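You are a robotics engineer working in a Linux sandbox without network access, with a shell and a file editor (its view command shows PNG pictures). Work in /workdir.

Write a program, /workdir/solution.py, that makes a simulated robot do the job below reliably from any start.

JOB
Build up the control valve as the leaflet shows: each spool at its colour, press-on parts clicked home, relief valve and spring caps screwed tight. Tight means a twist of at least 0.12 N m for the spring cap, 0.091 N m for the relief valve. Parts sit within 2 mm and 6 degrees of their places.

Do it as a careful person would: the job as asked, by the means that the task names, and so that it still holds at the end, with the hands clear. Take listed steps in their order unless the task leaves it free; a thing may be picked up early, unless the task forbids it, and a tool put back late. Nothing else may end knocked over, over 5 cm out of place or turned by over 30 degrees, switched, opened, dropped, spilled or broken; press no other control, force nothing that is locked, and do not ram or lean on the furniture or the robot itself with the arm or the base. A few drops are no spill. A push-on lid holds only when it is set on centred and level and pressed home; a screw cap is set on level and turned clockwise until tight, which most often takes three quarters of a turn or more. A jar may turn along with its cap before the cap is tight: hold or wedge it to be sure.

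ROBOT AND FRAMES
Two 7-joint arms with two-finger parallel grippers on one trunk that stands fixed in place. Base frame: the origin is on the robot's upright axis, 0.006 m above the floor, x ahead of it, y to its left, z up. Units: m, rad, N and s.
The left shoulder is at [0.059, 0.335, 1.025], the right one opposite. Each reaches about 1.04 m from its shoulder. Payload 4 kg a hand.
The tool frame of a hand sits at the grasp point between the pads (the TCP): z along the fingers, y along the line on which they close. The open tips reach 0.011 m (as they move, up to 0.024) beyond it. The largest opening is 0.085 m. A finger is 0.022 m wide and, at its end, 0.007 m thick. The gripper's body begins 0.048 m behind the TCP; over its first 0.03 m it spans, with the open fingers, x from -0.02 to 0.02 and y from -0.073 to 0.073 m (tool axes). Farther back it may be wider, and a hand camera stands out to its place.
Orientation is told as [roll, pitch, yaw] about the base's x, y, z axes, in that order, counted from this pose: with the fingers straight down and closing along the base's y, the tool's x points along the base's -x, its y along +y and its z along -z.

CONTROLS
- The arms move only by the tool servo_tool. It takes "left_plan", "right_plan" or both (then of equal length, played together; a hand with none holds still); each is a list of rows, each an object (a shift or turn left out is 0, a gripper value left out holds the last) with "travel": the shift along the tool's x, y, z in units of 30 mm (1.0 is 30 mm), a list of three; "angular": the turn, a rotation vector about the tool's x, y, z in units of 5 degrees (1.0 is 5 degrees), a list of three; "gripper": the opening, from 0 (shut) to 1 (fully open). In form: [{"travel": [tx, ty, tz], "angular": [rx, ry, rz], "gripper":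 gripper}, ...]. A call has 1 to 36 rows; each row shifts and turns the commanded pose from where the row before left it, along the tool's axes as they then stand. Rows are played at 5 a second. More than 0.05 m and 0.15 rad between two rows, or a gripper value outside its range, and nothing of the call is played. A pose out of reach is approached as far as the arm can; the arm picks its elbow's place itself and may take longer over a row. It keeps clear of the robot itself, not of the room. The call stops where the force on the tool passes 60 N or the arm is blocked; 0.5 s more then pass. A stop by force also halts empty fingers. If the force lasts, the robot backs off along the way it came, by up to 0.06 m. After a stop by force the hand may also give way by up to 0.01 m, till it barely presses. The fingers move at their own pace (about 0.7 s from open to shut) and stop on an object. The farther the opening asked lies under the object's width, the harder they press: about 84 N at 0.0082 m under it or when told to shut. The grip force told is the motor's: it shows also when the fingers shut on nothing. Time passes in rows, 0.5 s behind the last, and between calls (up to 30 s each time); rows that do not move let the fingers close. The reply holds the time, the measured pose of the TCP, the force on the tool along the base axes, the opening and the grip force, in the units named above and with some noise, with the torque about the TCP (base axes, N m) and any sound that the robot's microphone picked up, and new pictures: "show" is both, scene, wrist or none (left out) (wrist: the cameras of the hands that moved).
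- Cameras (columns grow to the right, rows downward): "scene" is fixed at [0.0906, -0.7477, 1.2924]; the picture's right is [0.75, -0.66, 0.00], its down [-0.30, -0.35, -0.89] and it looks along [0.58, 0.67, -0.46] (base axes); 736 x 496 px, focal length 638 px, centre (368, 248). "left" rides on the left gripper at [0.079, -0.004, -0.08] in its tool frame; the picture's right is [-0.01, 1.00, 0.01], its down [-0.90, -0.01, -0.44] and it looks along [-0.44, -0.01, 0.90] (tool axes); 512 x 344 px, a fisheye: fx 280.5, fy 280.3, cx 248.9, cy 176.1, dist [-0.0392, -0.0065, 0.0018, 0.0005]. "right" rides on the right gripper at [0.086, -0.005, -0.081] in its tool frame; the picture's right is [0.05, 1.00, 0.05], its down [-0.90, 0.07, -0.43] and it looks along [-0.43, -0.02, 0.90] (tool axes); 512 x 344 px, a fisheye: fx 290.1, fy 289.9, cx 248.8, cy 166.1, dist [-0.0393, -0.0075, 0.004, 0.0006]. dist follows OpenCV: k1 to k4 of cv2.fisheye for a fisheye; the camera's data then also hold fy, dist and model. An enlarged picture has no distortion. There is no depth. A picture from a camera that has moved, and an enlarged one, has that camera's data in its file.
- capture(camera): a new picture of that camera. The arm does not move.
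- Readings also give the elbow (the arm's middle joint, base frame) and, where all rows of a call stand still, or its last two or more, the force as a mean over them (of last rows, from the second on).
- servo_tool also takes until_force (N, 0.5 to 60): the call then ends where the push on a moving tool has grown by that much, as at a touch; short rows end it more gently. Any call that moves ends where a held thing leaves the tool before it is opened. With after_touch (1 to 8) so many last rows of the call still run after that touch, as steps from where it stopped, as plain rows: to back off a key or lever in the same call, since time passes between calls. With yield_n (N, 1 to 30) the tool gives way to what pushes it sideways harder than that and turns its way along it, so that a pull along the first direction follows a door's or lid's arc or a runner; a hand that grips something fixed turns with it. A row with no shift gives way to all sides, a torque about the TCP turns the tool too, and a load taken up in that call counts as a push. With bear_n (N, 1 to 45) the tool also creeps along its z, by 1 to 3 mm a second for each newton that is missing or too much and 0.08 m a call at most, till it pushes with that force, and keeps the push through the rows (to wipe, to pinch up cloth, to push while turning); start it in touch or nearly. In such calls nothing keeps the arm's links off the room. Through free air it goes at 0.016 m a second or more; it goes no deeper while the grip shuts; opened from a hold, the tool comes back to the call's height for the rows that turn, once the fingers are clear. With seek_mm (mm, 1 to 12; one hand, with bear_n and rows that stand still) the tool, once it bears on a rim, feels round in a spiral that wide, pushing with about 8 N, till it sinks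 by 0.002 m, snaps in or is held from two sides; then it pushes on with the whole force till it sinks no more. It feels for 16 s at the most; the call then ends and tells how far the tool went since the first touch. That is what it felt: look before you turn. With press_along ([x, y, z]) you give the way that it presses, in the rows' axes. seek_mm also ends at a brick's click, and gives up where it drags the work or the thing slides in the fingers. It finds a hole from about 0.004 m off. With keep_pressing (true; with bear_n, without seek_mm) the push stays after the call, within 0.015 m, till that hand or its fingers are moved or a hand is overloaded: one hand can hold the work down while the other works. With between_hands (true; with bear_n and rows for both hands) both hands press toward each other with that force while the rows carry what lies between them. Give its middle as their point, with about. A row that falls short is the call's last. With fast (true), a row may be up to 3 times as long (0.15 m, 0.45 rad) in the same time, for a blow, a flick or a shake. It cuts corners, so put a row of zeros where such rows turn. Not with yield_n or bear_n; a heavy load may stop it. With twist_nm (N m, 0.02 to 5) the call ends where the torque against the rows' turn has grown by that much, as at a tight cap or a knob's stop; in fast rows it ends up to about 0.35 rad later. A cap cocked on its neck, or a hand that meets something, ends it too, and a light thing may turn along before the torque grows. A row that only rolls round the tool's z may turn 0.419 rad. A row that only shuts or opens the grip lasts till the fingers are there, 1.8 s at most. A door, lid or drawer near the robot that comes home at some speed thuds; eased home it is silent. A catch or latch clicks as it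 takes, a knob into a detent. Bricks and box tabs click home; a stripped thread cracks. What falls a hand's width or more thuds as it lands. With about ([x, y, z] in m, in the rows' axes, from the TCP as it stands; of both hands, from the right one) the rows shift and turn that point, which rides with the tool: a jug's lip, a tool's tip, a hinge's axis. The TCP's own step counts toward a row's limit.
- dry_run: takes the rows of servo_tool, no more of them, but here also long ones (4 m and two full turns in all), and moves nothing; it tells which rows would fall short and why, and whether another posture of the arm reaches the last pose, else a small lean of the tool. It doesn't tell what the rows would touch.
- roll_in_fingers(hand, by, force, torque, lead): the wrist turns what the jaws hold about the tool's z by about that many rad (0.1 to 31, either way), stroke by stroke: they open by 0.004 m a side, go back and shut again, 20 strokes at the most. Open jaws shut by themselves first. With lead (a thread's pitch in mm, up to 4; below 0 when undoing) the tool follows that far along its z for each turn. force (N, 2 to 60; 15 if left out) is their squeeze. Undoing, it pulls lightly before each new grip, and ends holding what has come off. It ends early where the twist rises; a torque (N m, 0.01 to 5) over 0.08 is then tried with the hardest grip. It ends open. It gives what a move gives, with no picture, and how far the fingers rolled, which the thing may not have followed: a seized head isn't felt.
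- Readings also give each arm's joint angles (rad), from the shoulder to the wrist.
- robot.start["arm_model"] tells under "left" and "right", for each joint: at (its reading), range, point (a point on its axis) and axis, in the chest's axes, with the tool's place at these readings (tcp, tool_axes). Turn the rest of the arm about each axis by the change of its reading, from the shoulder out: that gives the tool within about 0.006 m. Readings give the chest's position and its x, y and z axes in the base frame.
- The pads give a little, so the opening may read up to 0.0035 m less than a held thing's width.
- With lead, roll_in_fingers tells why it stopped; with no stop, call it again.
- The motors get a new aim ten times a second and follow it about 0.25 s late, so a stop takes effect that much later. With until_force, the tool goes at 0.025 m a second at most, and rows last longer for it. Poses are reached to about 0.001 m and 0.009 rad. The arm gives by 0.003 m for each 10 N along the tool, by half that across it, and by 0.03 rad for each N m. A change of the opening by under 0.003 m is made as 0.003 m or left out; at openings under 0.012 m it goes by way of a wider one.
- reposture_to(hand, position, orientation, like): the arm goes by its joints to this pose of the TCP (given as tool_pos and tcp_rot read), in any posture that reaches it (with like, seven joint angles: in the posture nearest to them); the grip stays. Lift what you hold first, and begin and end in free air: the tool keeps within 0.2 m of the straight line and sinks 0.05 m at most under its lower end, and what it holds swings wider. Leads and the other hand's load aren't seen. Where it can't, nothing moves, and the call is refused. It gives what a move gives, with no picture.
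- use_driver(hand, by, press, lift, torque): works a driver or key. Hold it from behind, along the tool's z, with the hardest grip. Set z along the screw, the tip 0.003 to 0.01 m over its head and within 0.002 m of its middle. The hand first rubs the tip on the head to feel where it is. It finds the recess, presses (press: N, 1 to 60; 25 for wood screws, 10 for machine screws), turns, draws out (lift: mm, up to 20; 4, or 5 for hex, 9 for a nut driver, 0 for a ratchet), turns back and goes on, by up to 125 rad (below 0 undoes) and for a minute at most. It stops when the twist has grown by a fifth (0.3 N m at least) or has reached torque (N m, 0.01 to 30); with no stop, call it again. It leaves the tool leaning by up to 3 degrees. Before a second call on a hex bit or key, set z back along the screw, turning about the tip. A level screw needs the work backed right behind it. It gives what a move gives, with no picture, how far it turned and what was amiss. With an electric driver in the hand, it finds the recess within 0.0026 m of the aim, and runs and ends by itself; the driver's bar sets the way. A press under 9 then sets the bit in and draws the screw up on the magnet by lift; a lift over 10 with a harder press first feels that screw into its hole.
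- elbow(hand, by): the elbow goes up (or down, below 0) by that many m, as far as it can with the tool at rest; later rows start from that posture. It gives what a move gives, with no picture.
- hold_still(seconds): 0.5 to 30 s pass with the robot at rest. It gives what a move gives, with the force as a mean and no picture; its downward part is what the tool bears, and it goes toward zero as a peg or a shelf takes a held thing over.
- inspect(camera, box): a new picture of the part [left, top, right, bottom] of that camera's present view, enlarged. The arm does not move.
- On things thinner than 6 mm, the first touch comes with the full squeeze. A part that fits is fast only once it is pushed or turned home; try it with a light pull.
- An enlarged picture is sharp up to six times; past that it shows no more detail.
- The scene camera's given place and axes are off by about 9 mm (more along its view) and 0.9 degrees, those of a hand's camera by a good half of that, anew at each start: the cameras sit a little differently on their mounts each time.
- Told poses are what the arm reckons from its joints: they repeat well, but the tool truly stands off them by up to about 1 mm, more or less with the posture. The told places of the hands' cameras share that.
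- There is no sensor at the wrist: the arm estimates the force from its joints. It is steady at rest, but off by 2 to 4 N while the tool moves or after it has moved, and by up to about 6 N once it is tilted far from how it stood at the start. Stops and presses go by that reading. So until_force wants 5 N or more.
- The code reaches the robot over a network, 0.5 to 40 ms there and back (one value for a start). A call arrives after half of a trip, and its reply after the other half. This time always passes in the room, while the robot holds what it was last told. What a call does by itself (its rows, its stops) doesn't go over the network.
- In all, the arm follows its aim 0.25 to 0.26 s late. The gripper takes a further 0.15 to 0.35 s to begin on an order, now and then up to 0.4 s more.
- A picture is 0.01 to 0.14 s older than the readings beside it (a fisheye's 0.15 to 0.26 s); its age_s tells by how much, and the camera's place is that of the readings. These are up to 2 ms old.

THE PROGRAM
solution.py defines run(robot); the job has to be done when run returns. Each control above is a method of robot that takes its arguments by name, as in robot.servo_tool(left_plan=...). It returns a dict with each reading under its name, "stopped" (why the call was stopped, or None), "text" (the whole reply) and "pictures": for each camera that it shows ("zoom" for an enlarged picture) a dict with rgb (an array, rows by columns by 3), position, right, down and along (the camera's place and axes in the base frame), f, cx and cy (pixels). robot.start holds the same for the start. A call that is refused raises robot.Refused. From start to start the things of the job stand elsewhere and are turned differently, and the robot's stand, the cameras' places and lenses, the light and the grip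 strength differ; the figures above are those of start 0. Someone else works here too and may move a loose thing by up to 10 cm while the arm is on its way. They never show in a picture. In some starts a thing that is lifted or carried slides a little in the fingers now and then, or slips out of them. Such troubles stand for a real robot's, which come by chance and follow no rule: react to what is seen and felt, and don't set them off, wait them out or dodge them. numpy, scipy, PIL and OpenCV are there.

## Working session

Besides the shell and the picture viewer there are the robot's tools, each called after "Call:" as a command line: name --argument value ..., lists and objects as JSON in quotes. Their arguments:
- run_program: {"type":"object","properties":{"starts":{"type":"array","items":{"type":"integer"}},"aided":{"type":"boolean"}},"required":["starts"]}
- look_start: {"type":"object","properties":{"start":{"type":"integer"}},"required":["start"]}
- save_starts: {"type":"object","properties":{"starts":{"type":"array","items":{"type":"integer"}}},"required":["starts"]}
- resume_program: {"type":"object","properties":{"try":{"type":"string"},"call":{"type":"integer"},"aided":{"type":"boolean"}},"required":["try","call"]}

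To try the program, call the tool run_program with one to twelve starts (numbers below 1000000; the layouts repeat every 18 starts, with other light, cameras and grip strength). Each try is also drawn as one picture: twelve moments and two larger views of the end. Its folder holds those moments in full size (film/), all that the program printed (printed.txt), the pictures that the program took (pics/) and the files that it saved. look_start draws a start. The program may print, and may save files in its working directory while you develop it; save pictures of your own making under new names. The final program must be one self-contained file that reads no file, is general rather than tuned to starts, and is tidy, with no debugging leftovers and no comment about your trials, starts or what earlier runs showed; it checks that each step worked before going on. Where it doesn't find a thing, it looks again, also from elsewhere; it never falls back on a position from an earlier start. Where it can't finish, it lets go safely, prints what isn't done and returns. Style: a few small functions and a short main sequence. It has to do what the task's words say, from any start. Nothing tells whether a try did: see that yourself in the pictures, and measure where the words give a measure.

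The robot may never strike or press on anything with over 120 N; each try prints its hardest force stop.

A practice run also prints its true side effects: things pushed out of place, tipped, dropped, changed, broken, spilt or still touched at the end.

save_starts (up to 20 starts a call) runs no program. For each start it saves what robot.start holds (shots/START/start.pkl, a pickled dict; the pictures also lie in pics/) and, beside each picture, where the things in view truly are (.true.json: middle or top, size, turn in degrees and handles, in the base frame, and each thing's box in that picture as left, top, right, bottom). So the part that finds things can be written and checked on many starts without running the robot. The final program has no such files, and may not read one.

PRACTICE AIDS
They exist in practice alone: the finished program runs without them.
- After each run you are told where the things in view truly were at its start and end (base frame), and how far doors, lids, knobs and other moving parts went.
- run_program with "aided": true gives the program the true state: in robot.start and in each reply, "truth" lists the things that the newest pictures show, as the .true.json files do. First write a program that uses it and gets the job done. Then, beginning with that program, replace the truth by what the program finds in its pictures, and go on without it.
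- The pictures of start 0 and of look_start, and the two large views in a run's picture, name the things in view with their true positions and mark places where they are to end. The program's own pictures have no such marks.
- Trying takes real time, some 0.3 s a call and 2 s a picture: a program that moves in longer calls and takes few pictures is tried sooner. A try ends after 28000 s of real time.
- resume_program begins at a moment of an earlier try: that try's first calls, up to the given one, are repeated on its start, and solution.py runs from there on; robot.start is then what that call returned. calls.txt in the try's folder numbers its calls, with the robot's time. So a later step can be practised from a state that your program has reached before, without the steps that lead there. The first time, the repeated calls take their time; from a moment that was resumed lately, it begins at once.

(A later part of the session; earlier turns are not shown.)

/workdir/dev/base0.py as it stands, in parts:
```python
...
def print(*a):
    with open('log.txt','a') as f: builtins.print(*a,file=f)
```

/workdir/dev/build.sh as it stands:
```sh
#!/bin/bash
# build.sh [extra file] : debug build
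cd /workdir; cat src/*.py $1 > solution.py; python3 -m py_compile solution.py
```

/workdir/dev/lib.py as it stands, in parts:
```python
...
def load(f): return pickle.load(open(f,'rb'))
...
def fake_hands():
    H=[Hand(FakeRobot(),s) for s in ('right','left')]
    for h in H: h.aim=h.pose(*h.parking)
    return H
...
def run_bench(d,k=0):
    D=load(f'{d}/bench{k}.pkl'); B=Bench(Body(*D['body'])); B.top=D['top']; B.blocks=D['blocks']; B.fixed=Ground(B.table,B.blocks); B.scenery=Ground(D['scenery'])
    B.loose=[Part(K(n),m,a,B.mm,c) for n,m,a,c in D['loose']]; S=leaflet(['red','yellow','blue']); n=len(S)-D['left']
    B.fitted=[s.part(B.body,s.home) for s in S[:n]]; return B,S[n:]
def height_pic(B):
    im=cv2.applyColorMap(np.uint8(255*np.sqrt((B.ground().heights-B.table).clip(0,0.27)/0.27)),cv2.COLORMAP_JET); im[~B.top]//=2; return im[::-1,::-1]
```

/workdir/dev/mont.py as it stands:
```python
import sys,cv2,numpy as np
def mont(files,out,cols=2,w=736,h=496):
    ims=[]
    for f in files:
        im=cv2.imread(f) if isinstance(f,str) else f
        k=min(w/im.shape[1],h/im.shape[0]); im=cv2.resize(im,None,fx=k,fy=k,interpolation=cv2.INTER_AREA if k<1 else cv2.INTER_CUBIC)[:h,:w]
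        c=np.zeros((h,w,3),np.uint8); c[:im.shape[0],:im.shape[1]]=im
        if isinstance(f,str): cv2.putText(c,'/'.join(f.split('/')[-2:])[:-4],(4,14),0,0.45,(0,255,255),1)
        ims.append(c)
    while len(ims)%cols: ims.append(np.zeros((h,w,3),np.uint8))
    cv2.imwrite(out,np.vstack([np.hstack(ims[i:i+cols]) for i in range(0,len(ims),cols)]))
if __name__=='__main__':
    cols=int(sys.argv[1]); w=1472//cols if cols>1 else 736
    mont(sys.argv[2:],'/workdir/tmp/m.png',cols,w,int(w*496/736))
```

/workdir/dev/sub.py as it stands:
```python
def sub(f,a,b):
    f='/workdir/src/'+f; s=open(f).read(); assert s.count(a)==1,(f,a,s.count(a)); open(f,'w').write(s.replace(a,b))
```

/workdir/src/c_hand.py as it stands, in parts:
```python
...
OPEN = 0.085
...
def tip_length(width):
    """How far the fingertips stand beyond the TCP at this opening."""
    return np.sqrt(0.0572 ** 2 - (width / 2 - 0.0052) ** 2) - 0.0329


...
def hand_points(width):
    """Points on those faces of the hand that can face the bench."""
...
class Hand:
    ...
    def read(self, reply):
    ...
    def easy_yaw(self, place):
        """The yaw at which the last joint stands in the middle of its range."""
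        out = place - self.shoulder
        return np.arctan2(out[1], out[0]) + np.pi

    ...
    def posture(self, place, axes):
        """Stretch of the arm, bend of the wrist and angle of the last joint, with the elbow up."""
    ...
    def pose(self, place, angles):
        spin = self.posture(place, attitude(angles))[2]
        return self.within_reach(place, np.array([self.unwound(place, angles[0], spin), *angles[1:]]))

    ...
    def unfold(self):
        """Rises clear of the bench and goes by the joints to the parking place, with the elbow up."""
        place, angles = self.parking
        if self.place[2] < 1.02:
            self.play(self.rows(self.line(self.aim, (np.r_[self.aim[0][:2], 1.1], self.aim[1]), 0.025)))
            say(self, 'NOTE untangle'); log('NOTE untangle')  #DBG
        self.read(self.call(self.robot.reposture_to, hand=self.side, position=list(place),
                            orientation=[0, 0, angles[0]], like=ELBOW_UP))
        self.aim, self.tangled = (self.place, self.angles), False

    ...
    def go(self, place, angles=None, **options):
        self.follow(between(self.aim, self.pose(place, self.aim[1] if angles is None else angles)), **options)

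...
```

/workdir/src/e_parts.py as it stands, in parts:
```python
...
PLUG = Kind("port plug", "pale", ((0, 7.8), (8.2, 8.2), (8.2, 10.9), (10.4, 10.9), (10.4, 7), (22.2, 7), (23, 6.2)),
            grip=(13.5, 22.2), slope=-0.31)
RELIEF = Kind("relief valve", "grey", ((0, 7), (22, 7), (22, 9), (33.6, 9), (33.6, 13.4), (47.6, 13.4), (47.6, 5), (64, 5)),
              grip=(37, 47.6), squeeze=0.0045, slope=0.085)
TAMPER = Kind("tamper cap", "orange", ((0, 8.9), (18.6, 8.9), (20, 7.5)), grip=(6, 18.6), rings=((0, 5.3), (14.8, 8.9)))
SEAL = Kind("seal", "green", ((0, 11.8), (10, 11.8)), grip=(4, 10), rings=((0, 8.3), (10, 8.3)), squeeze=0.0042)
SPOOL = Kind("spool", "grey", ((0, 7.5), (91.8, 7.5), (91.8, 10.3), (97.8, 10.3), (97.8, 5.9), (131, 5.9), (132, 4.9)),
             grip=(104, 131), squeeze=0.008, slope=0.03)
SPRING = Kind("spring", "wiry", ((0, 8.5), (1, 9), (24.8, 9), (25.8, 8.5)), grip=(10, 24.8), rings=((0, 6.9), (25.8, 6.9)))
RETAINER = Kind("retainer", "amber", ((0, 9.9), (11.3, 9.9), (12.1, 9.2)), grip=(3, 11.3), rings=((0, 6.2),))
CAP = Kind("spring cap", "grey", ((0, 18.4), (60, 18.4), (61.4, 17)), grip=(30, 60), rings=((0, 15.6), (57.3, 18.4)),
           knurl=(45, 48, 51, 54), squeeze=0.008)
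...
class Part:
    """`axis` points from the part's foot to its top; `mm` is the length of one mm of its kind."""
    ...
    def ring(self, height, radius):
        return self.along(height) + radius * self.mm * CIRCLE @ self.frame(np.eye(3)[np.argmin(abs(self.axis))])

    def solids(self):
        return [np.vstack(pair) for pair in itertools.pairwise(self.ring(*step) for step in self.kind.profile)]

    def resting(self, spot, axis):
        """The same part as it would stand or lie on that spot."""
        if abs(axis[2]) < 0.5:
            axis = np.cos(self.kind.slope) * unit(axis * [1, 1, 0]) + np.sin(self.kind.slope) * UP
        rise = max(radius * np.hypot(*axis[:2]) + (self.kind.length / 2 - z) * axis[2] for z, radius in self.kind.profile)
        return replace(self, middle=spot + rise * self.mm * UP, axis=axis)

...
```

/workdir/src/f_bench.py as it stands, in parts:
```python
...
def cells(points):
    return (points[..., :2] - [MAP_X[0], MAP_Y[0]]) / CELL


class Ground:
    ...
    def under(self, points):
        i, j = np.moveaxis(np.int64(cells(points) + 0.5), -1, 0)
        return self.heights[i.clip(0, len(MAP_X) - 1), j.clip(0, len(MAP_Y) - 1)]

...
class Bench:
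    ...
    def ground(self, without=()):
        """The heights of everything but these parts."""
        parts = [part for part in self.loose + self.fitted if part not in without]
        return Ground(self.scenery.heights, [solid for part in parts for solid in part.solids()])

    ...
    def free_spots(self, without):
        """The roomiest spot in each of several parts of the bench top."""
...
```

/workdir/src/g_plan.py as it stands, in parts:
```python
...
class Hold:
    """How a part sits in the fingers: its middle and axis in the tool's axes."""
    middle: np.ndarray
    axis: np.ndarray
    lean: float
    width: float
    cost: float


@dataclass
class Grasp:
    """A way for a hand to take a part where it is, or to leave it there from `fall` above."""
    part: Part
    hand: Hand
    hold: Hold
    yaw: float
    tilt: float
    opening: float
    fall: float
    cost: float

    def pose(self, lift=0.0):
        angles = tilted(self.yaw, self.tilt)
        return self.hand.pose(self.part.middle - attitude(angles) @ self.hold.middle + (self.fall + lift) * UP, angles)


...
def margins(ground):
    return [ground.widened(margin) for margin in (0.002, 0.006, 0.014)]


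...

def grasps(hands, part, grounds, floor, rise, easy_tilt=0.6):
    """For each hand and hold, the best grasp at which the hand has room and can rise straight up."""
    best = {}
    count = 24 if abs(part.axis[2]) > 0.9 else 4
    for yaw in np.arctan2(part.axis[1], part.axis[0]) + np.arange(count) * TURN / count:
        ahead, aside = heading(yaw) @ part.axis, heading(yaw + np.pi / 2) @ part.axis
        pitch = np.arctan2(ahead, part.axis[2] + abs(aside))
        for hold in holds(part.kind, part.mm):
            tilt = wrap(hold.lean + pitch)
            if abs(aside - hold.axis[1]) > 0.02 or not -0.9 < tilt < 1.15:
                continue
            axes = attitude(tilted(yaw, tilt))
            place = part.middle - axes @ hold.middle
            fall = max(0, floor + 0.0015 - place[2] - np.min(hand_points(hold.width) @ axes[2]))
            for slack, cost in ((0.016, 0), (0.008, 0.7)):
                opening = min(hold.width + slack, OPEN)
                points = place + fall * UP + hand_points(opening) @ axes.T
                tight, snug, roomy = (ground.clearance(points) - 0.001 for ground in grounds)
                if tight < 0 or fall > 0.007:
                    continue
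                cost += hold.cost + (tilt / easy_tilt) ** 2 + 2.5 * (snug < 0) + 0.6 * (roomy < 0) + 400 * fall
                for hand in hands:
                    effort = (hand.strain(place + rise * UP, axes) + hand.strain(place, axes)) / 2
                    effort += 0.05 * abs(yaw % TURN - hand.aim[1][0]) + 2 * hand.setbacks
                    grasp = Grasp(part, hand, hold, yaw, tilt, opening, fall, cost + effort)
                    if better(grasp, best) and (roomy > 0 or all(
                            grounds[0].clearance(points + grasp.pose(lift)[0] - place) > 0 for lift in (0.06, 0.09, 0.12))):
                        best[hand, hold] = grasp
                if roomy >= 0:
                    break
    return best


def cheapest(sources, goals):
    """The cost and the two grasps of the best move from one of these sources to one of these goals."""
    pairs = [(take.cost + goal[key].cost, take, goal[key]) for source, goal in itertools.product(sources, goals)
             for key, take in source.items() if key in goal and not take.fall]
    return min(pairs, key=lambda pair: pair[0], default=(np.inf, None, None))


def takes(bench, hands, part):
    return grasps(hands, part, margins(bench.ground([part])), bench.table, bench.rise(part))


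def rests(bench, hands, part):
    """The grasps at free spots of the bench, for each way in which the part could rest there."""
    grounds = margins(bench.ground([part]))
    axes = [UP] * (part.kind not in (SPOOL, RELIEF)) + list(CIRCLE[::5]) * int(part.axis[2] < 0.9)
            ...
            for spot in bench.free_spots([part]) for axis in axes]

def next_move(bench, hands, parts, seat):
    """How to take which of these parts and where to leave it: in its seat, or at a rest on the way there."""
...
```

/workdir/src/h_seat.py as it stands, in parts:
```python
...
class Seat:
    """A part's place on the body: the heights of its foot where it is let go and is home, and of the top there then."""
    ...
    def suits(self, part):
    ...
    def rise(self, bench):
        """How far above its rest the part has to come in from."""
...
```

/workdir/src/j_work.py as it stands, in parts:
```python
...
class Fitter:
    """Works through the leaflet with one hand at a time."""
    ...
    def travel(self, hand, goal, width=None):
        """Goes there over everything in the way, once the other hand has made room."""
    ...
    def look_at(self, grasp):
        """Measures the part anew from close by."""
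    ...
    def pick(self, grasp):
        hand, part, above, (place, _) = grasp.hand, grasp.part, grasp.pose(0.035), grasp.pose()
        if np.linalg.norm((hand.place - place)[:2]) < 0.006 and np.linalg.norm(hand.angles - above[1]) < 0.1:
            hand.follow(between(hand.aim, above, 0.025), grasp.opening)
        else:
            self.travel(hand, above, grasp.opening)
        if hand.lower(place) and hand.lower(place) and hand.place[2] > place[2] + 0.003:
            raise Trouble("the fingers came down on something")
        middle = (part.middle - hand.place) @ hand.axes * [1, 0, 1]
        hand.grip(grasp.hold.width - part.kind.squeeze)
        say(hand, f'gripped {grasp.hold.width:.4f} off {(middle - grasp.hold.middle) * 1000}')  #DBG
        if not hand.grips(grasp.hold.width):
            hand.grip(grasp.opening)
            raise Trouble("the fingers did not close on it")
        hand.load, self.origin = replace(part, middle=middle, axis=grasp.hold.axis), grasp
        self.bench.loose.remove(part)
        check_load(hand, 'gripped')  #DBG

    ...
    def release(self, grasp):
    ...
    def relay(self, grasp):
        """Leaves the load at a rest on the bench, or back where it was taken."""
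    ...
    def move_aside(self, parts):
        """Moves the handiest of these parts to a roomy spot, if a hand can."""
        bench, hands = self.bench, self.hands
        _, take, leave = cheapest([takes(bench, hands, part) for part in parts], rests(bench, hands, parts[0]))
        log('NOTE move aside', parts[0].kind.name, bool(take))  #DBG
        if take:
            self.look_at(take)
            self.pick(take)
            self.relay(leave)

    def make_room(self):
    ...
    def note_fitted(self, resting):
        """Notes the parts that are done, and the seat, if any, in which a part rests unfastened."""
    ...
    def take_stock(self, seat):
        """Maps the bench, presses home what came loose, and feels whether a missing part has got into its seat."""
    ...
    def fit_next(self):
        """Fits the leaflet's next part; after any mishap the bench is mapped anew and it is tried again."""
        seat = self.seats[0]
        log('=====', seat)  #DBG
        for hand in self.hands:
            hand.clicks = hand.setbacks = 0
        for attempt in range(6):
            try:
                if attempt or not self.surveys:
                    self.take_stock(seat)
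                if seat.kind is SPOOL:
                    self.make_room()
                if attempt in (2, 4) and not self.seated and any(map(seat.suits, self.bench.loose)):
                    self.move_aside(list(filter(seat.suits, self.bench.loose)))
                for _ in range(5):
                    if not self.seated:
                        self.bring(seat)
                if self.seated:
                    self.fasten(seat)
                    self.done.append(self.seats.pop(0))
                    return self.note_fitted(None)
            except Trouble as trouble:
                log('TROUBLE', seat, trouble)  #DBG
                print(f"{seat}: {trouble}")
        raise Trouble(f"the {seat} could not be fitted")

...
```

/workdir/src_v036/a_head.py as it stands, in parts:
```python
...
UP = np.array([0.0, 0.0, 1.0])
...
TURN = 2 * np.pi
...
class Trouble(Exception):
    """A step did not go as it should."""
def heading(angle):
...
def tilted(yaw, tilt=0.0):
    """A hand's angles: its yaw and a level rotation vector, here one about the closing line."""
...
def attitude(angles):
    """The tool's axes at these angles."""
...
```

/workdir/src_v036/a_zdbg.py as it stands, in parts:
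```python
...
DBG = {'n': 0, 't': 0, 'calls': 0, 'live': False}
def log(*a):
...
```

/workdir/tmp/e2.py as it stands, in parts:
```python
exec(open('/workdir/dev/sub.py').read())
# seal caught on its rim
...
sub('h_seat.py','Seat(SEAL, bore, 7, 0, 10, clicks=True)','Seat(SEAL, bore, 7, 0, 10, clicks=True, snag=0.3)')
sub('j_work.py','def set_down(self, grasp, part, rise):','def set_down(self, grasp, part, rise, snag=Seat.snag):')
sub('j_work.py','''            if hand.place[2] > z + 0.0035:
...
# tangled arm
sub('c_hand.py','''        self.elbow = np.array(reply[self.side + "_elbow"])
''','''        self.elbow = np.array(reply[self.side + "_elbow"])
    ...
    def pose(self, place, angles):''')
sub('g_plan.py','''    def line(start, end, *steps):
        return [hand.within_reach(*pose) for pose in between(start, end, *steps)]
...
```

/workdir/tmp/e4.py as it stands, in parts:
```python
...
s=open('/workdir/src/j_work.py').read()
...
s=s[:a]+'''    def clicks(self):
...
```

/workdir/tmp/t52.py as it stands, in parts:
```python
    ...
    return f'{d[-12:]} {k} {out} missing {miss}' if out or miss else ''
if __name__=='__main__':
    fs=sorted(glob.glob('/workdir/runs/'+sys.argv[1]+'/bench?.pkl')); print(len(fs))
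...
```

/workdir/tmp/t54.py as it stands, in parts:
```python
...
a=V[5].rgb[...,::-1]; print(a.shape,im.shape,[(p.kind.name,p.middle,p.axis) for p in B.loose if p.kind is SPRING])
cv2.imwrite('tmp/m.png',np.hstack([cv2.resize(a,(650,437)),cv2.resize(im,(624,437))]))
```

```bash
cd /workdir && cat > tmp/t55.py <<'E'
exec(open('/workdir/dev/lib.py').read())
H=fake_hands()
B,S=run_bench('/workdir/runs/037_start108',1)
part=[p for p in B.loose if p.kind is SPRING][0]
G=margins(B.ground([part])); hand=H[1]
for yaw in np.arctan2(part.axis[1],part.axis[0])+np.array([1,3])*TURN/4:
  for tilt in np.radians(np.arange(-60,66,10)):
    axes=attitude(tilted(yaw,tilt)); L=part.kind.length*part.mm
    for x in (-0.007*np.sign(tilt),):
        place=part.middle-axes@((tip_length(L)-0.0028)*UP+[x,0,0])
        pts=place+hand_points(L+0.008)@axes.T
        c=pts[:,2]-G[0].under(pts)
        print(round(yaw%TURN,2),round(np.degrees(tilt)),x,'fall',round(1000*(B.table+0.0015-pts[:,2].min()),1),'clear',round(c.min()*1000,1),hand_points(L+0.008)[c.argmin()]*1000,np.round(hand.posture(place,axes),2))
E
python3 tmp/t55.py
```

```text
3.36 -60 0.007 fall 34.9 clear -228.0 [ 14.      68.6576 -52.    ] [1.1  2.46 0.47]
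3.36 -50 0.007 fall 12.4 clear -213.0 [ 14.      68.6576 -63.    ] [1.06 2.33 0.43]
3.36 -40 0.007 fall -2.6 clear -190.1 [ 14.      68.6576 -74.    ] [1.02 2.2  0.4 ]
3.36 -30 0.007 fall -2.9 clear -152.0 [ 14.      68.6576 -74.    ] [0.97 2.07 0.38]
3.36 -20 0.007 fall -3.4 clear -114.0 [ 14.      68.6576 -52.    ] [0.92 1.93 0.37]
3.36 -10 0.007 fall -4.0 clear -95.9 [14.     48.9457 -9.7184] [0.87 1.78 0.38]
3.36 0 -0.0 fall -4.7 clear -98.8 [14.     48.9457 -9.7184] [0.83 1.63 0.39]
3.36 10 -0.007 fall -4.0 clear -100.3 [14.     48.9457 -9.7184] [0.78 1.47 0.42]
3.36 20 -0.007 fall -3.4 clear -84.3 [14.     48.9457 -9.7184] [0.73 1.14 0.5 ]
3.36 30 -0.007 fall -2.9 clear -69.5 [14.     48.9457 -9.7184] [0.68 0.69 0.72]
3.36 40 -0.007 fall -2.6 clear -51.2 [14.     48.9457 -9.7184] [0.64 0.43 1.22]
3.36 50 -0.007 fall -2.4 clear -38.6 [14.     48.9457 -9.7184] [0.61 0.42 2.05]
3.36 60 -0.007 fall -2.3 clear -27.1 [14.     48.9457 -9.7184] [0.58 0.6  2.56]
0.22 -60 0.007 fall 34.9 clear -33.4 [106. -19. -67.] [ 0.58  0.6  -0.59]
0.22 -50 0.007 fall 12.4 clear -74.8 [106.  21. -67.] [ 0.61  0.42 -1.1 ]
0.22 -40 0.007 fall -2.6 clear -51.2 [-14.     -48.9457  -9.7184] [ 0.64  0.43 -1.92]
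0.22 -30 0.007 fall -2.9 clear -69.5 [-14.     -48.9457  -9.7184] [ 0.68  0.69 -2.42]
0.22 -20 0.007 fall -3.4 clear -84.3 [-14.     -48.9457  -9.7184] [ 0.73  1.14 -2.65]
0.22 -10 0.007 fall -4.0 clear -100.3 [-14.     -48.9457  -9.7184] [ 0.78  1.47 -2.72]
0.22 0 -0.0 fall -4.7 clear -98.8 [-14.     -48.9457  -9.7184] [ 0.83  1.63 -2.75]
0.22 10 -0.007 fall -4.0 clear -95.9 [-14.     -48.9457  -9.7184] [ 0.87  1.78 -2.76]
0.22 20 -0.007 fall -3.4 clear -114.0 [-14.     -68.6576 -52.    ] [ 0.92  1.93 -2.77]
0.22 30 -0.007 fall -2.9 clear -152.0 [-14.     -68.6576 -74.    ] [ 0.97  2.07 -2.76]
0.22 40 -0.007 fall -2.6 clear -190.1 [-14.     -68.6576 -74.    ] [ 1.02  2.2  -2.75]
0.22 50 -0.007 fall -2.4 clear -213.0 [-14.     -68.6576 -63.    ] [ 1.06  2.33 -2.72]
0.22 60 -0.007 fall -2.3 clear -228.0 [-14.     -68.6576 -52.    ] [ 1.1   2.46 -2.67]
```

```bash
cd /workdir && cat > tmp/t56.py <<'E'
exec(open('/workdir/dev/lib.py').read())
import multiprocessing
cv2.setNumThreads(1)
def one(st):
    H=fake_hands(); rng=np.random.default_rng(st)
    B,S=run_bench(f'/workdir/runs/037_start{st}',0); B.loose=[]
    im=cv2.resize(height_pic(B).copy(),None,fx=1,fy=1); n=0; bad=[]
    for stage,kind in ((0,PLUG),(3,TAMPER),(4,SEAL),(10,SPRING),(13,RETAINER),(17,CAP),(7,SPOOL)):
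        B.fitted=[s.part(B.body,s.home) for s in S[:stage]]; G=margins(B.ground()); g=B.ground(); k=0
        while k<22:
            spot=np.r_[B.body.origin[:2]+rng.normal(0,[0.13,0.2]),B.table]
            axis=[UP,-UP,heading(rng.uniform(0,TURN))][2 if kind in(SPOOL,CAP,SPRING) else min(rng.integers(4),2)]
            p=Part(kind,spot,UP,B.mm).resting(spot,axis); pts=np.vstack(p.solids()); i,j=np.int64(cells(spot))
            if not(0<=i<525 and 0<=j<750) or not B.top[i,j] or g.under(np.vstack([pts,p.ring(kind.length/2,kind.radius)])).max()>B.table+0.002: continue
            k+=1; n+=1
            ok=any(not t.fall for t in grasps(H,p,G,B.table,0.015).values())
            cv2.circle(im,(749-int(j),524-int(i)),3,(0,255,0) if ok else (255,255,255),-1)
            if not ok: bad.append((kind.name[:8],spot[:2].round(2),axis.round(1))); cv2.putText(im,kind.name[:3]+('' if abs(axis[2])>.5 else '-'),(749-int(j)+3,524-int(i)),0,0.35,(255,255,255))
    return im[60:420,60:690],n,bad
if __name__=='__main__':
    with multiprocessing.Pool(2) as P: R=P.map(one,[100,102,104,105,108,110])
    print(sum(len(r[2]) for r in R),sum(r[1] for r in R))
    cv2.imwrite('tmp/m.png',np.vstack([np.hstack([R[i][0],R[i+1][0]]) for i in (0,2,4)]))
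E
time python3 tmp/t56.py
```

```text
41 924
real	2m12.956s
user	4m12.976s
sys	0m0.181s
```

View /workdir/tmp/m.png

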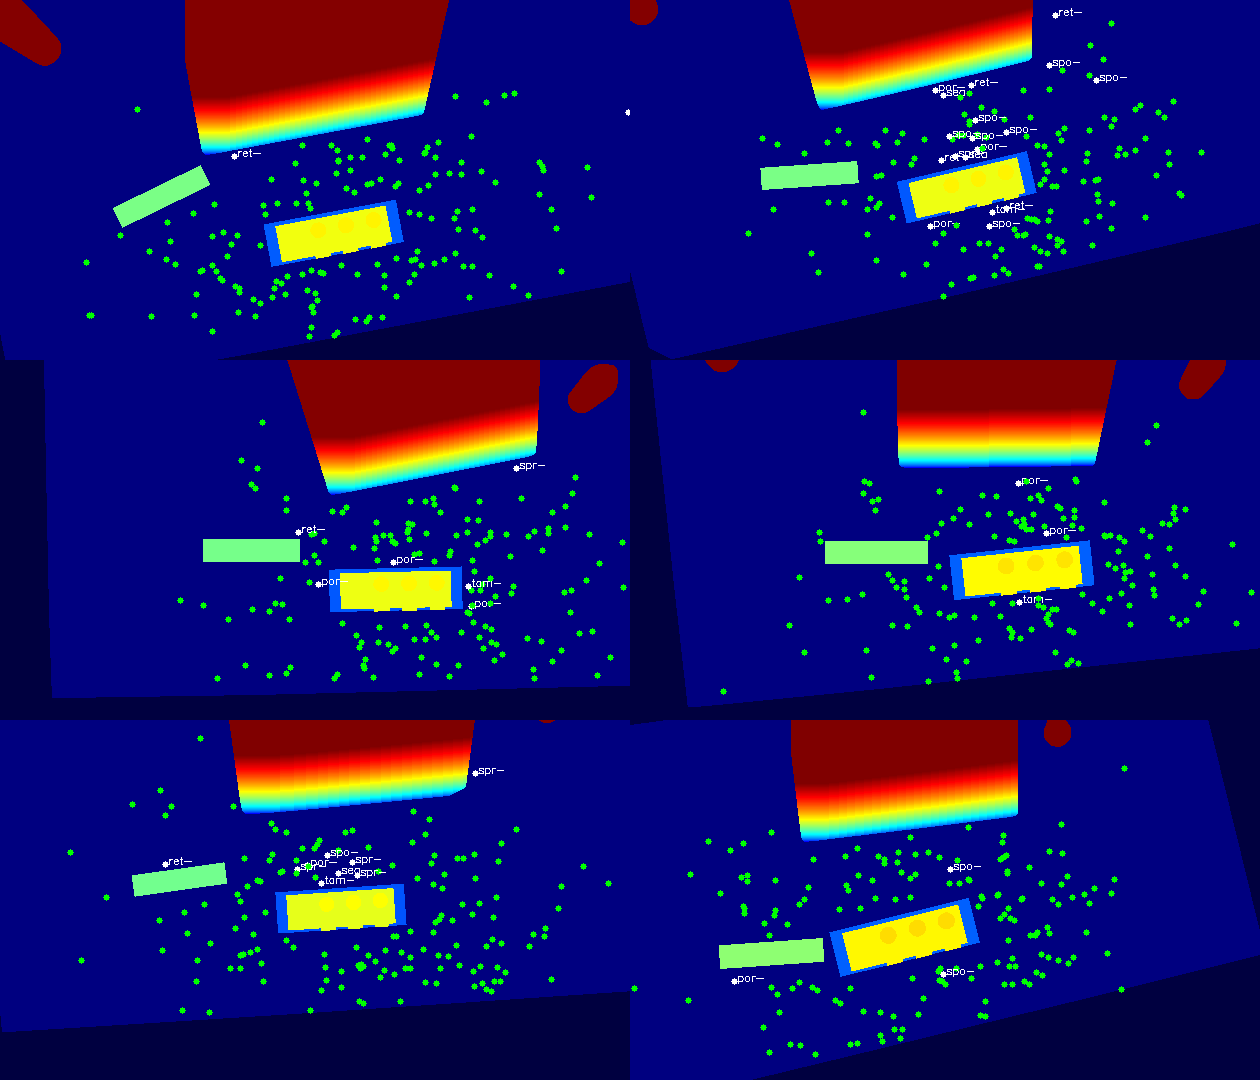

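```bash
cd /workdir && cat > tmp/e3.py <<'E'
exec(open('/workdir/dev/sub.py').read())
sub('g_plan.py','''    width: float
    cost: float


''','''    width: float
    cost: float

    def place(self, part, square, skewed):
        """Where the TCP goes if the hand is turned about its fingertips from the axes `square` to `skewed`."""
        return part.middle - square @ self.middle + 0.02 * (square - skewed)[:, 2]


''')
sub('g_plan.py','''    tilt: float
    opening''','''    tilt: float
    skew: float
    opening''')
sub('g_plan.py','''        angles = tilted(self.yaw, self.tilt)
        return self.hand.pose(self.part.middle - attitude(angles) @ self.hold.middle + (self.fall + lift) * UP, angles)
''','''        angles = tilted(self.yaw + self.skew, self.tilt)
        place = self.hold.place(self.part, attitude(tilted(self.yaw, self.tilt)), attitude(angles))
        return self.hand.pose(place + (self.fall + lift) * UP, angles)
''')
sub('g_plan.py','def grasps(hands, part, grounds, floor, rise, easy_tilt=0.6):','def grasps(hands, part, grounds, floor, rise, easy_tilt=0.6, skew=0.0):')
sub('g_plan.py','''            axes = attitude(tilted(yaw, tilt))
            place = part.middle - axes @ hold.middle
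''','''            axes = attitude(tilted(yaw + skew, tilt))
            place = hold.place(part, attitude(tilted(yaw, tilt)) if skew else axes, axes)
''')
sub('g_plan.py','opening = min(hold.width + slack, OPEN)','opening = min(hold.width + slack + 0.008 * abs(skew), OPEN)')
sub('g_plan.py','Grasp(part, hand, hold, yaw, tilt, opening','Grasp(part, hand, hold, yaw, tilt, skew, opening')
sub('g_plan.py','''def takes(bench, hands, part):
    return grasps(hands, part, margins(bench.ground([part])), bench.table, bench.rise(part))
''','''def takes(bench, hands, part, skew=0.0):
    """The grasps that take the part where it is; at a skew, the closing fingers turn it square."""
    return grasps(hands, part, margins(bench.ground([part])), bench.table, bench.rise(part), skew=skew)
''')
sub('j_work.py','''        bench, hands = self.bench, self.hands
        _, take, leave = cheapest([takes(bench, hands, part) for part in parts], rests(bench, hands, parts[0]))
        log('NOTE move aside', parts[0].kind.name, bool(take))  #DBG
        if take:
            self.look_at(take)
            self.pick(take)
            self.relay(leave)
''','''        goals = rests(self.bench, self.hands, parts[0])
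        for skew in (0, -0.25, 0.25, -0.5, 0.5, -0.75, 0.75):
            _, take, leave = cheapest([takes(self.bench, self.hands, part, skew) for part in parts], goals)
            if take:
                log('NOTE move aside', parts[0].kind.name, skew)  #DBG
                self.look_at(take)
                self.pick(take)
                return self.relay(leave)
''')
sub('j_work.py','''grasp.pose(0.035), grasp.pose()
''','''grasp.pose(0.035), grasp.pose()
''')
sub('j_work.py','hand, part, above, (place, _) =','hand, part, above, (place, angles) =')
sub('j_work.py','middle = (part.middle - hand.place) @ hand.axes * [1, 0, 1]','middle = (place + attitude(angles) @ grasp.hold.middle - hand.place) @ hand.axes * [1, 0, 1]')
sub('j_work.py','for attempt in range(6):','for attempt in range(8):')
sub('j_work.py','attempt in (2, 4) and','attempt in (2, 4, 6) and')
sub('c_hand.py','if self.place[2] < 1.02:','if self.place[2] < 1.0:')
E
python3 tmp/e3.py && sed -i 's/ok=any(not t.fall for t in grasps(H,p,G,B.table,0.015).values())/ok=any(not t.fall for sk in (0,-.25,.25,-.5,.5,-.75,.75) for t in grasps(H,p,G,B.table,0.015,skew=sk).values())/; s/print(sum(len/print([r[2] for r in R]); print(sum(len/' tmp/t56.py && python3 tmp/t56.py; cat tmp/x_drop.py
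```

```text
[[], [('port plu', array([0.58, 0.03]), array([0.1, 1. , 0. ])), ('port plu', array([0.85, 0.02]), array([-0.7,  0.7,  0. ])), ('seal', array([0.84, 0.  ]), array([0., 0., 1.])), ('seal', array([ 0.72, -0.04]), array([0., 0., 1.])), ('spring', array([ 0.72, -0.02]), array([ 0.4, -0.9,  0. ])), ('retainer', array([0.71, 0.01]), array([-0., -0., -1.])), ('spool', array([ 0.9 , -0.21]), array([-0.3,  0.9,  0. ])), ('spool', array([ 0.75, -0.06]), array([ 0.3, -1. ,  0. ]))], [('port plu', array([ 0.63, -0.16]), array([-0.3,  1. ,  0. ]))], [], [('spring', array([ 0.72, -0.09]), array([-0.9,  0.4,  0. ])), ('retainer', array([0.74, 0.3 ]), array([ 0.5, -0.9,  0. ]))], [('spool', array([ 0.73, -0.01]), array([ 0.9, -0.3,  0. ]))]]
12 924


PLAIN = []
_bring = Fitter.bring
def bring(self, seat):
    pos = np.array(DBG['robot'].start['pictures']['scene']['position'])
    if 'drops' not in DBG:
        rng = DBG['rng'] = np.random.default_rng(int(abs(pos * [1, 7, 31]).sum() * 1e4))
        DBG['drops'] = [] if any(np.allclose(pos, p, atol=1e-5) for p in PLAIN) else [KINDS[i] for i in [0, *rng.permutation(6)[:1] + 1]]
    if seat.kind not in DBG['drops']:
        return _bring(self, seat)
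    DBG['drops'].remove(seat.kind); rng = DBG['rng']; bench = self.bench
    take, _ = next_move(bench, self.hands, list(filter(seat.suits, bench.loose)), seat)
    self.look_at(take); take, _ = next_move(bench, self.hands, [take.part], seat); self.pick(take)
    hand = take.hand; spots = list(bench.free_spots([])); spot = spots[(2 if hand.side == 'right' else 3) + 2 * (seat.kind in (SPOOL, RELIEF))]
    angles = tilted(hand.easy_yaw(spot) + rng.choice([-1, 1]) * rng.uniform(0.9, 1.7), 0.95); axes = attitude(angles)
    low = min((np.vstack([hand_points(round(hand.width, 3))] + hand.load.solids()) @ axes.T)[:, 2])
    self.travel(hand, hand.pose(spot - axes @ hand.load.middle * [1, 1, 0] + (0.008 - low) * UP, angles))
    self.release(take); hand.go(hand.aim[0] + 0.08 * UP)
    raise Trouble("TEST let go")
Fitter.bring = bring
```

```bash
cd /workdir && cat > tmp/x_mix.py <<'E'


_bring, _takes, _set_down = Fitter.bring, takes, Fitter.set_down
def takes(bench, hands, part, skew=0.0):
    if part.kind is DBG.get('skewed') and abs(part.axis[2]) < 0.5 and abs(skew) < DBG['skew']: return {}
    return _takes(bench, hands, part, skew)
def set_down(self, grasp, part, rise, snag=Seat.snag):
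    DBG['skewed'] = None; rng = DBG['rng']
    if part.kind is SEAL and snag < 1:
        DBG['seals'] = DBG.get('seals', 0) + 1
        if DBG['seals'] < 4:
            part = replace(part, middle=part.middle + 0.0022 * heading(rng.uniform(0, TURN))); snag = snag if DBG['seals'] == 1 else 3.5
            log('NOTE seal off', snag)
    if rng.random() < 0.12: grasp.hand.tangled = True
    return _set_down(self, grasp, part, rise, snag)
def bring(self, seat):
    pos = np.array(DBG['robot'].start['pictures']['scene']['position'])
    if 'drops' not in DBG:
        rng = DBG['rng'] = np.random.default_rng(int(abs(pos * [1, 7, 31]).sum() * 1e4))
        DBG['drops'] = [(PLUG, TAMPER, SPOOL, SPRING, RETAINER)[i] for i in rng.permutation(5)[:2]]
    if seat.kind not in DBG['drops']:
        _bring(self, seat)
        if seat.kind is SPRING and self.seated and not DBG.get('sp'):
            DBG['sp'] = True; self.note_fitted(None); raise Trouble('TEST forgot')
        return
    DBG['drops'].remove(seat.kind); rng = DBG['rng']; bench = self.bench
    take, _ = next_move(bench, self.hands, list(filter(seat.suits, bench.loose)), seat)
    self.look_at(take); take, _ = next_move(bench, self.hands, [take.part], seat); self.pick(take)
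    hand = take.hand; spots = list(bench.free_spots([])); spot = spots[(2 if hand.side == 'right' else 3) + 2 * (seat.kind in (SPOOL, RELIEF))]
    angles = tilted(hand.easy_yaw(spot) + rng.choice([-1, 1]) * rng.uniform(0.9, 1.7), 0.95); axes = attitude(angles)
    low = min((np.vstack([hand_points(round(hand.width, 3))] + hand.load.solids()) @ axes.T)[:, 2])
    self.travel(hand, hand.pose(spot - axes @ hand.load.middle * [1, 1, 0] + (0.008 - low) * UP, angles))
    self.release(take); hand.go(hand.aim[0] + 0.08 * UP)
    self.take_stock(seat)
    lying = [p for p in bench.loose if seat.suits(p) and abs(p.axis[2]) < 0.5]
    DBG['skewed'], DBG['skew'] = seat.kind, rng.choice([0.5, 0.75])
    if lying: self.move_aside(lying)
    DBG['skewed'] = None
Fitter.bring, Fitter.set_down = bring, set_down
E
dev/build.sh tmp/x_mix.py
```

```text
(no output)
```

Call:
run_program --starts '[104,103,56,108,60,101]' --aided true

```text
start 104: the program ran to its end; ended at 1325 s after 591 calls; force stops 1, the hardest at 83 N; side effects: sv cap is still touched; picture: runs/038_start104/film.png
truly, at the start (base frame, m): blue-collared spool middle [0.647, 0.198, 0.801], turned 76.0 degrees; centring spring middle [0.426, -0.354, 0.746], turned 31.0 degrees; yellow-collared spool middle [0.649, 0.15, 0.801], turned -156.0 degrees; centring spring middle [0.458, -0.229, 0.746], turned 173.0 degrees; red-collared spool middle [0.65, 0.102, 0.801], turned 53.0 degrees; centring spring middle [0.422, -0.094, 0.746], turned -134.0 degrees; port plug middle [0.48, -0.018, 0.745], turned -97.0 degrees; port plug middle [0.479, -0.338, 0.745], turned -33.0 degrees; relief valve middle [0.651, 0.054, 0.805], turned 99.0 degrees; tamper cap middle [0.438, -0.443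, 0.743], turned -29.0 degrees; spool seal middle [0.444, 0.251, 0.738], turned -158.0 degrees; spool seal middle [0.539, -0.474, 0.738], turned 173.0 degrees; spool seal middle [0.485, -0.179, 0.738], turned -104.0 degrees; spring retainer middle [0.533, 0.057, 0.739], turned -64.0 degrees; spring retainer middle [0.643, -0.501, 0.739], turned -126.0 degrees; spring retainer middle [0.415, -0.035, 0.739], turned -59.0 degrees
truly, at the end (base frame, m): blue-collared spool middle [0.58, -0.134, 0.819], turned 76.0 degrees; centring spring middle [0.582, -0.189, 0.862], turned 38.0 degrees; yellow-collared spool middle [0.582, -0.189, 0.819], turned -145.0 degrees; centring spring middle [0.58, -0.134, 0.862], turned 169.0 degrees; red-collared spool middle [0.583, -0.245, 0.819], turned 53.0 degrees; centring spring middle [0.583, -0.245, 0.862], turned -145.0 degrees; port plug middle [0.551, -0.218, 0.838], turned -8.0 degrees; port plug middle [0.548, -0.107, 0.838], turned -123.0 degrees; relief valve middle [0.579, -0.078, 0.832], turned 43.0 degrees; tamper cap middle [0.579, -0.078, 0.857], turned -28.0 degrees; spool seal middle [0.582, -0.189, 0.839], turned -152.0 degrees; spool seal middle [0.583, -0.245, 0.839], turned 116.0 degrees; spool seal middle [0.581, -0.134, 0.839], turned -14.0 degrees; spring retainer middle [0.58, -0.134, 0.88], turned 158.0 degrees; spring retainer middle [0.582, -0.189, 0.88], turned -125.0 degrees; spring retainer middle [0.583, -0.245, 0.88], turned -74.0 degrees
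port plug: the right arm was stopped on its way
tamper cap: the fingers did not close on it
spring: TEST forgot
spring cap: the robot refused: it found no way there; nothing moved
spring cap: the robot refused: it found no way there; nothing moved
spring cap: the robot refused: it found no way there; nothing moved
spring cap: the robot refused: it found no way there; nothing moved
spring cap: the robot refused: it found no way there; nothing moved
spring cap: the robot refused: it found no way there; nothing moved
spring cap: the robot refused: it found no way there; nothing moved
spring cap: the robot refused: it found no way there; nothing moved
Stopped: the spring cap could not be fitted. Not done: spring cap, spring cap.

start 103: the program ran to its end; ended at 1783 s after 759 calls; force stops 0; side effects: none; picture: runs/038_start103/film.png
truly, at the start (base frame, m): blue-collared spool middle [0.472, 0.23, 0.813], turned 50.0 degrees; centring spring middle [0.39, 0.253, 0.754], turned -99.0 degrees; yellow-collared spool middle [0.476, 0.281, 0.813], turned -172.0 degrees; centring spring middle [0.467, -0.317, 0.754], turned -65.0 degrees; red-collared spool middle [0.481, 0.333, 0.813], turned -105.0 degrees; centring spring middle [0.517, -0.284, 0.754], turned 114.0 degrees; port plug middle [0.475, -0.25, 0.752], turned 86.0 degrees; port plug middle [0.369, -0.072, 0.752], turned -87.0 degrees; relief valve middle [0.467, 0.178, 0.817], turned -7.0 degrees; tamper cap middle [0.422, 0.085, 0.751], turned -78.0 degrees; spool seal middle [0.709, 0.358, 0.745], turned 83.0 degrees; spool seal middle [0.407, -0.139, 0.745], turned 103.0 degrees; spool seal middle [0.408, -0.435, 0.745], turned -11.0 degrees; spring retainer middle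 [0.671, -0.222, 0.747], turned -144.0 degrees; spring retainer middle [0.407, 0.042, 0.747], turned 87.0 degrees; spring retainer middle [0.53, -0.539, 0.747], turned 84.0 degrees
truly, at the end (base frame, m): blue-collared spool middle [0.559, -0.057, 0.833], turned 50.0 degrees; centring spring middle [0.559, -0.057, 0.879], turned -83.0 degrees; yellow-collared spool middle [0.563, -0.117, 0.833], turned -172.0 degrees; centring spring middle [0.566, -0.177, 0.879], turned -64.0 degrees; red-collared spool middle [0.566, -0.176, 0.833], turned -86.0 degrees; centring spring middle [0.563, -0.117, 0.879], turned 83.0 degrees; port plug middle [0.523, -0.029, 0.853], turned -140.0 degrees; port plug middle [0.53, -0.149, 0.853], turned 3.0 degrees; relief valve middle [0.556, 0.003, 0.847], turned -66.0 degrees; tamper cap middle [0.556, 0.003, 0.874], turned -77.0 degrees; spool seal middle [0.563, -0.117, 0.854], turned 114.0 degrees; spool seal middle [0.559, -0.057, 0.854], turned -113.0 degrees; spool seal middle [0.566, -0.177, 0.854], turned -44.0 degrees; spring retainer middle [0.563, -0.117, 0.899], turned -144.0 degrees; spring retainer middle [0.566, -0.176, 0.899], turned 91.0 degrees; spring retainer middle [0.559, -0.057, 0.899], turned 84.0 degrees
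seal: it is not in its seat
red spool: it slipped out of the fingers
spring: TEST forgot
The valve is built up.

start 56: the program ran to its end; ended at 1332 s after 516 calls; force stops 0; side effects: none; picture: runs/038_start56/film.png
truly, at the start (base frame, m): red-collared spool middle [0.564, 0.322, 0.805], turned -1.0 degrees; centring spring middle [0.516, -0.042, 0.746], turned 1.0 degrees; yellow-collared spool middle [0.561, 0.374, 0.805], turned -146.0 degrees; centring spring middle [0.758, 0.287, 0.746], turned 173.0 degrees; blue-collared spool middle [0.558, 0.425, 0.805], turned -99.0 degrees; centring spring middle [0.537, -0.178, 0.746], turned 89.0 degrees; port plug middle [0.438, 0.188, 0.744], turned 3.0 degrees; port plug middle [0.57, -0.193, 0.744], turned -103.0 degrees; relief valve middle [0.567, 0.271, 0.809], turned -148.0 degrees; tamper cap middle [0.667, 0.304, 0.743], turned -178.0 degrees; spool seal middle [0.498, 0.038, 0.738], turned -76.0 degrees; spool seal middle [0.68, -0.079, 0.738], turned 61.0 degrees; spool seal middle [0.557, -0.1, 0.738], turned 126.0 degrees; spring retainer middle [0.755, -0.104, 0.739], turned 120.0 degrees; spring retainer middle [0.433, 0.377, 0.739], turned 153.0 degrees; spring retainer middle [0.483, 0.133, 0.739], turned -33.0 degrees
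truly, at the end (base frame, m): red-collared spool middle [0.564, 0.322, 0.805], turned -1.0 degrees; centring spring middle [0.516, -0.042, 0.746], turned 1.0 degrees; yellow-collared spool middle [0.561, 0.374, 0.805], turned -146.0 degrees; centring spring middle [0.758, 0.287, 0.746], turned 173.0 degrees; blue-collared spool middle [0.668, 0.444, 0.743], turned -144.0 degrees; centring spring middle [0.537, -0.178, 0.746], turned 89.0 degrees; port plug middle [0.558, 0.134, 0.845], turned -125.0 degrees; port plug middle [0.587, 0.017, 0.845], turned -59.0 degrees; relief valve middle [0.584, 0.171, 0.839], turned 39.0 degrees; tamper cap middle [0.584, 0.171, 0.866], turned 167.0 degrees; spool seal middle [0.613, 0.055, 0.846], turned -56.0 degrees; spool seal middle [0.599, 0.113, 0.846], turned 8.0 degrees; spool seal middle [0.627, -0.004, 0.846], turned 118.0 degrees; spring retainer middle [0.755, -0.104, 0.739], turned 120.0 degrees; spring retainer middle [0.433, 0.377, 0.739], turned 153.0 degrees; spring retainer middle [0.483, 0.133, 0.739], turned -33.0 degrees
blue spool: the fingers came down on something
blue spool: no hand can take it there
blue spool: the fingers came down on something
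blue spool: no hand can take it there
blue spool: the fingers came down on something
blue spool: no hand can take it there
blue spool: the fingers came down on something
blue spool: no hand can take it there
Stopped: the blue spool could not be fitted. Not done: blue spool, yellow spool, red spool, spring, spring, spring, retainer, retainer, retainer, spring cap, spring cap, spring cap.

start 108: the program ran to its end; ended at 941 s after 363 calls; force stops 0; side effects: none; picture: runs/038_start108/film.png
truly, at the start (base frame, m): red-collared spool middle [0.706, 0.293, 0.799], turned -15.0 degrees; centring spring middle [0.739, 0.437, 0.746], turned -70.0 degrees; yellow-collared spool middle [0.713, 0.248, 0.799], turned 125.0 degrees; centring spring middle [0.493, -0.138, 0.746], turned -48.0 degrees; blue-collared spool middle [0.699, 0.339, 0.799], turned -85.0 degrees; centring spring middle [0.465, 0.14, 0.746], turned -126.0 degrees; port plug middle [0.641, 0.121, 0.745], turned 74.0 degrees; port plug middle [0.592, -0.326, 0.745], turned -153.0 degrees; relief valve middle [0.72, 0.202, 0.803], turned 56.0 degrees; tamper cap middle [0.495, -0.232, 0.744], turned 143.0 degrees; spool seal middle [0.579, -0.419, 0.739], turned 175.0 degrees; spool seal middle [0.58, 0.002, 0.739], turned 6.0 degrees; spool seal middle [0.537, 0.305, 0.739], turned -39.0 degrees; spring retainer middle [0.551, 0.088, 0.74], turned -62.0 degrees; spring retainer middle [0.491, 0.001, 0.74], turned 93.0 degrees; spring cap middle [0.749, -0.231, 0.751], turned -41.0 degrees
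truly, at the end (base frame, m): red-collared spool middle [0.706, 0.293, 0.799], turned -15.0 degrees; centring spring middle [0.739, 0.437, 0.746], turned -70.0 degrees; yellow-collared spool middle [0.713, 0.248, 0.799], turned 125.0 degrees; centring spring middle [0.493, -0.138, 0.746], turned -48.0 degrees; blue-collared spool middle [0.699, 0.339, 0.799], turned -85.0 degrees; centring spring middle [0.465, 0.14, 0.746], turned -126.0 degrees; port plug middle [0.628, 0.0, 0.835], turned 104.0 degrees; port plug middle [0.635, -0.107, 0.835], turned 162.0 degrees; relief valve middle [0.656, 0.029, 0.83], turned -74.0 degrees; tamper cap middle [0.504, -0.332, 0.742], turned 148.0 degrees; spool seal middle [0.579, -0.419, 0.739], turned 175.0 degrees; spool seal middle [0.58, 0.002, 0.739], turned 6.0 degrees; spool seal middle [0.537, 0.305, 0.739], turned -39.0 degrees; spring retainer middle [0.551, 0.088, 0.74], turned -62.0 degrees; spring retainer middle [0.491, 0.001, 0.74], turned 93.0 degrees; spring cap middle [0.749, -0.231, 0.751], turned -41.0 degrees
tamper cap: the fingers did not close on it
tamper cap: no hand can take it there
tamper cap: the fingers did not close on it
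tamper cap: no hand can take it there
tamper cap: the fingers did not close on it
tamper cap: no hand can take it there
tamper cap: the fingers did not close on it
tamper cap: no hand can take it there
Stopped: the tamper cap could not be fitted. Not done: tamper cap, seal, seal, seal, blue spool, yellow spool, red spool, spring, spring, spring, retainer, retainer, retainer, spring cap, spring cap, spring cap.

start 60: the program ran to its end; ended at 160 s after 82 calls; force stops 0; side effects: sv plug is still touched; picture: runs/038_start60/film.png
truly, at the start (base frame, m): blue-collared spool middle [0.691, 0.28, 0.799], turned -56.0 degrees; centring spring middle [0.501, -0.313, 0.744], turned -130.0 degrees; yellow-collared spool middle [0.616, 0.22, 0.799], turned -127.0 degrees; centring spring middle [0.458, -0.314, 0.744], turned 36.0 degrees; red-collared spool middle [0.654, 0.25, 0.799], turned 158.0 degrees; centring spring middle [0.556, -0.013, 0.744], turned 29.0 degrees; port plug middle [0.603, -0.452, 0.743], turned -19.0 degrees; port plug middle [0.6, 0.351, 0.743], turned 142.0 degrees; relief valve middle [0.578, 0.19, 0.803], turned 58.0 degrees; tamper cap middle [0.673, 0.38, 0.741], turned 45.0 degrees; spool seal middle [0.503, -0.055, 0.737], turned -58.0 degrees; spool seal middle [0.559, -0.158, 0.737], turned 152.0 degrees; spool seal middle [0.5, 0.07, 0.737], turned -17.0 degrees; spring retainer middle [0.451, -0.03, 0.738], turned 3.0 degrees; spring retainer middle [0.536, 0.381, 0.738], turned -10.0 degrees; spring retainer middle [0.847, 0.116, 0.738], turned -68.0 degrees
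truly, at the end (base frame, m): blue-collared spool middle [0.691, 0.28, 0.799], turned -56.0 degrees; centring spring middle [0.501, -0.313, 0.744], turned -130.0 degrees; yellow-collared spool middle [0.616, 0.22, 0.799], turned -127.0 degrees; centring spring middle [0.458, -0.314, 0.744], turned 36.0 degrees; red-collared spool middle [0.654, 0.25, 0.799], turned 158.0 degrees; centring spring middle [0.556, -0.013, 0.744], turned 29.0 degrees; port plug middle [0.628, -0.328, 1.076], turned -169.0 degrees; port plug middle [0.6, 0.351, 0.743], turned 142.0 degrees; relief valve middle [0.578, 0.19, 0.803], turned 58.0 degrees; tamper cap middle [0.673, 0.38, 0.741], turned 45.0 degrees; spool seal middle [0.503, -0.055, 0.737], turned -58.0 degrees; spool seal middle [0.559, -0.158, 0.737], turned 152.0 degrees; spool seal middle [0.5, 0.07, 0.737], turned -17.0 degrees; spring retainer middle [0.451, -0.03, 0.738], turned 3.0 degrees; spring retainer middle [0.536, 0.381, 0.738], turned -10.0 degrees; spring retainer middle [0.847, 0.116, 0.738], turned -68.0 degrees
port plug: the right arm was stopped on its way
port plug: the robot refused: it found no way there; nothing moved
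port plug: the robot refused: it found no way there; nothing moved
port plug: the robot refused: it found no way there; nothing moved
port plug: the robot refused: it found no way there; nothing moved
port plug: the robot refused: it found no way there; nothing moved
port plug: the robot refused: it found no way there; nothing moved
port plug: the robot refused: it found no way there; nothing moved
Stopped: the port plug could not be fitted. Not done: port plug, port plug, relief valve, tamper cap, seal, seal, seal, red spool, yellow spool, blue spool, spring, spring, spring, retainer, retainer, retainer, spring cap, spring cap, spring cap.

start 101: the program ran to its end; ended at 925 s after 362 calls; force stops 0; side effects: none; picture: runs/038_start101/film.png
truly, at the start (base frame, m): blue-collared spool middle [0.57, 0.28, 0.808], turned 55.0 degrees; centring spring middle [0.661, 0.36, 0.747], turned 167.0 degrees; yellow-collared spool middle [0.574, 0.333, 0.808], turned 103.0 degrees; centring spring middle [0.572, -0.259, 0.747], turned 89.0 degrees; red-collared spool middle [0.565, 0.227, 0.808], turned 164.0 degrees; centring spring middle [0.677, -0.167, 0.747], turned -162.0 degrees; port plug middle [0.558, -0.445, 0.746], turned -163.0 degrees; port plug middle [0.679, 0.039, 0.746], turned -41.0 degrees; relief valve middle [0.56, 0.174, 0.812], turned -76.0 degrees; tamper cap middle [0.712, -0.149, 0.744], turned 47.0 degrees; spool seal middle [0.436, 0.109, 0.739], turned -83.0 degrees; spool seal middle [0.572, -0.296, 0.739], turned 46.0 degrees; spool seal middle [0.414, 0.234, 0.739], turned 156.0 degrees; spring retainer middle [0.505, -0.034, 0.74], turned -120.0 degrees; spring retainer middle [0.57, -0.397, 0.74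], turned 88.0 degrees; spring retainer middle [0.703, -0.038, 0.74], turned -140.0 degrees
truly, at the end (base frame, m): blue-collared spool middle [0.57, 0.28, 0.808], turned 55.0 degrees; centring spring middle [0.661, 0.36, 0.747], turned 167.0 degrees; yellow-collared spool middle [0.574, 0.333, 0.808], turned 103.0 degrees; centring spring middle [0.572, -0.259, 0.747], turned 89.0 degrees; red-collared spool middle [0.565, 0.227, 0.808], turned 164.0 degrees; centring spring middle [0.677, -0.167, 0.747], turned -162.0 degrees; port plug middle [0.589, -0.128, 0.849], turned 163.0 degrees; port plug middle [0.576, -0.006, 0.849], turned -56.0 degrees; relief valve middle [0.608, 0.029, 0.843], turned -87.0 degrees; tamper cap middle [0.473, -0.29, 0.743], turned 8.0 degrees; spool seal middle [0.436, 0.109, 0.739], turned -83.0 degrees; spool seal middle [0.572, -0.296, 0.739], turned 46.0 degrees; spool seal middle [0.414, 0.234, 0.739], turned 156.0 degrees; spring retainer middle [0.505, -0.034, 0.74], turned -120.0 degrees; spring retainer middle [0.57, -0.397, 0.74], turned 88.0 degrees; spring retainer middle [0.703, -0.038, 0.74], turned -140.0 degrees
tamper cap: the fingers did not close on it
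tamper cap: no hand can take it there
tamper cap: the fingers did not close on it
tamper cap: no hand can take it there
tamper cap: the fingers did not close on it
tamper cap: no hand can take it there
tamper cap: the fingers did not close on it
tamper cap: no hand can take it there
Stopped: the tamper cap could not be fitted. Not done: tamper cap, seal, seal, seal, red spool, yellow spool, blue spool, spring, spring, spring, retainer, retainer, retainer, spring cap, spring cap, spring cap.
```

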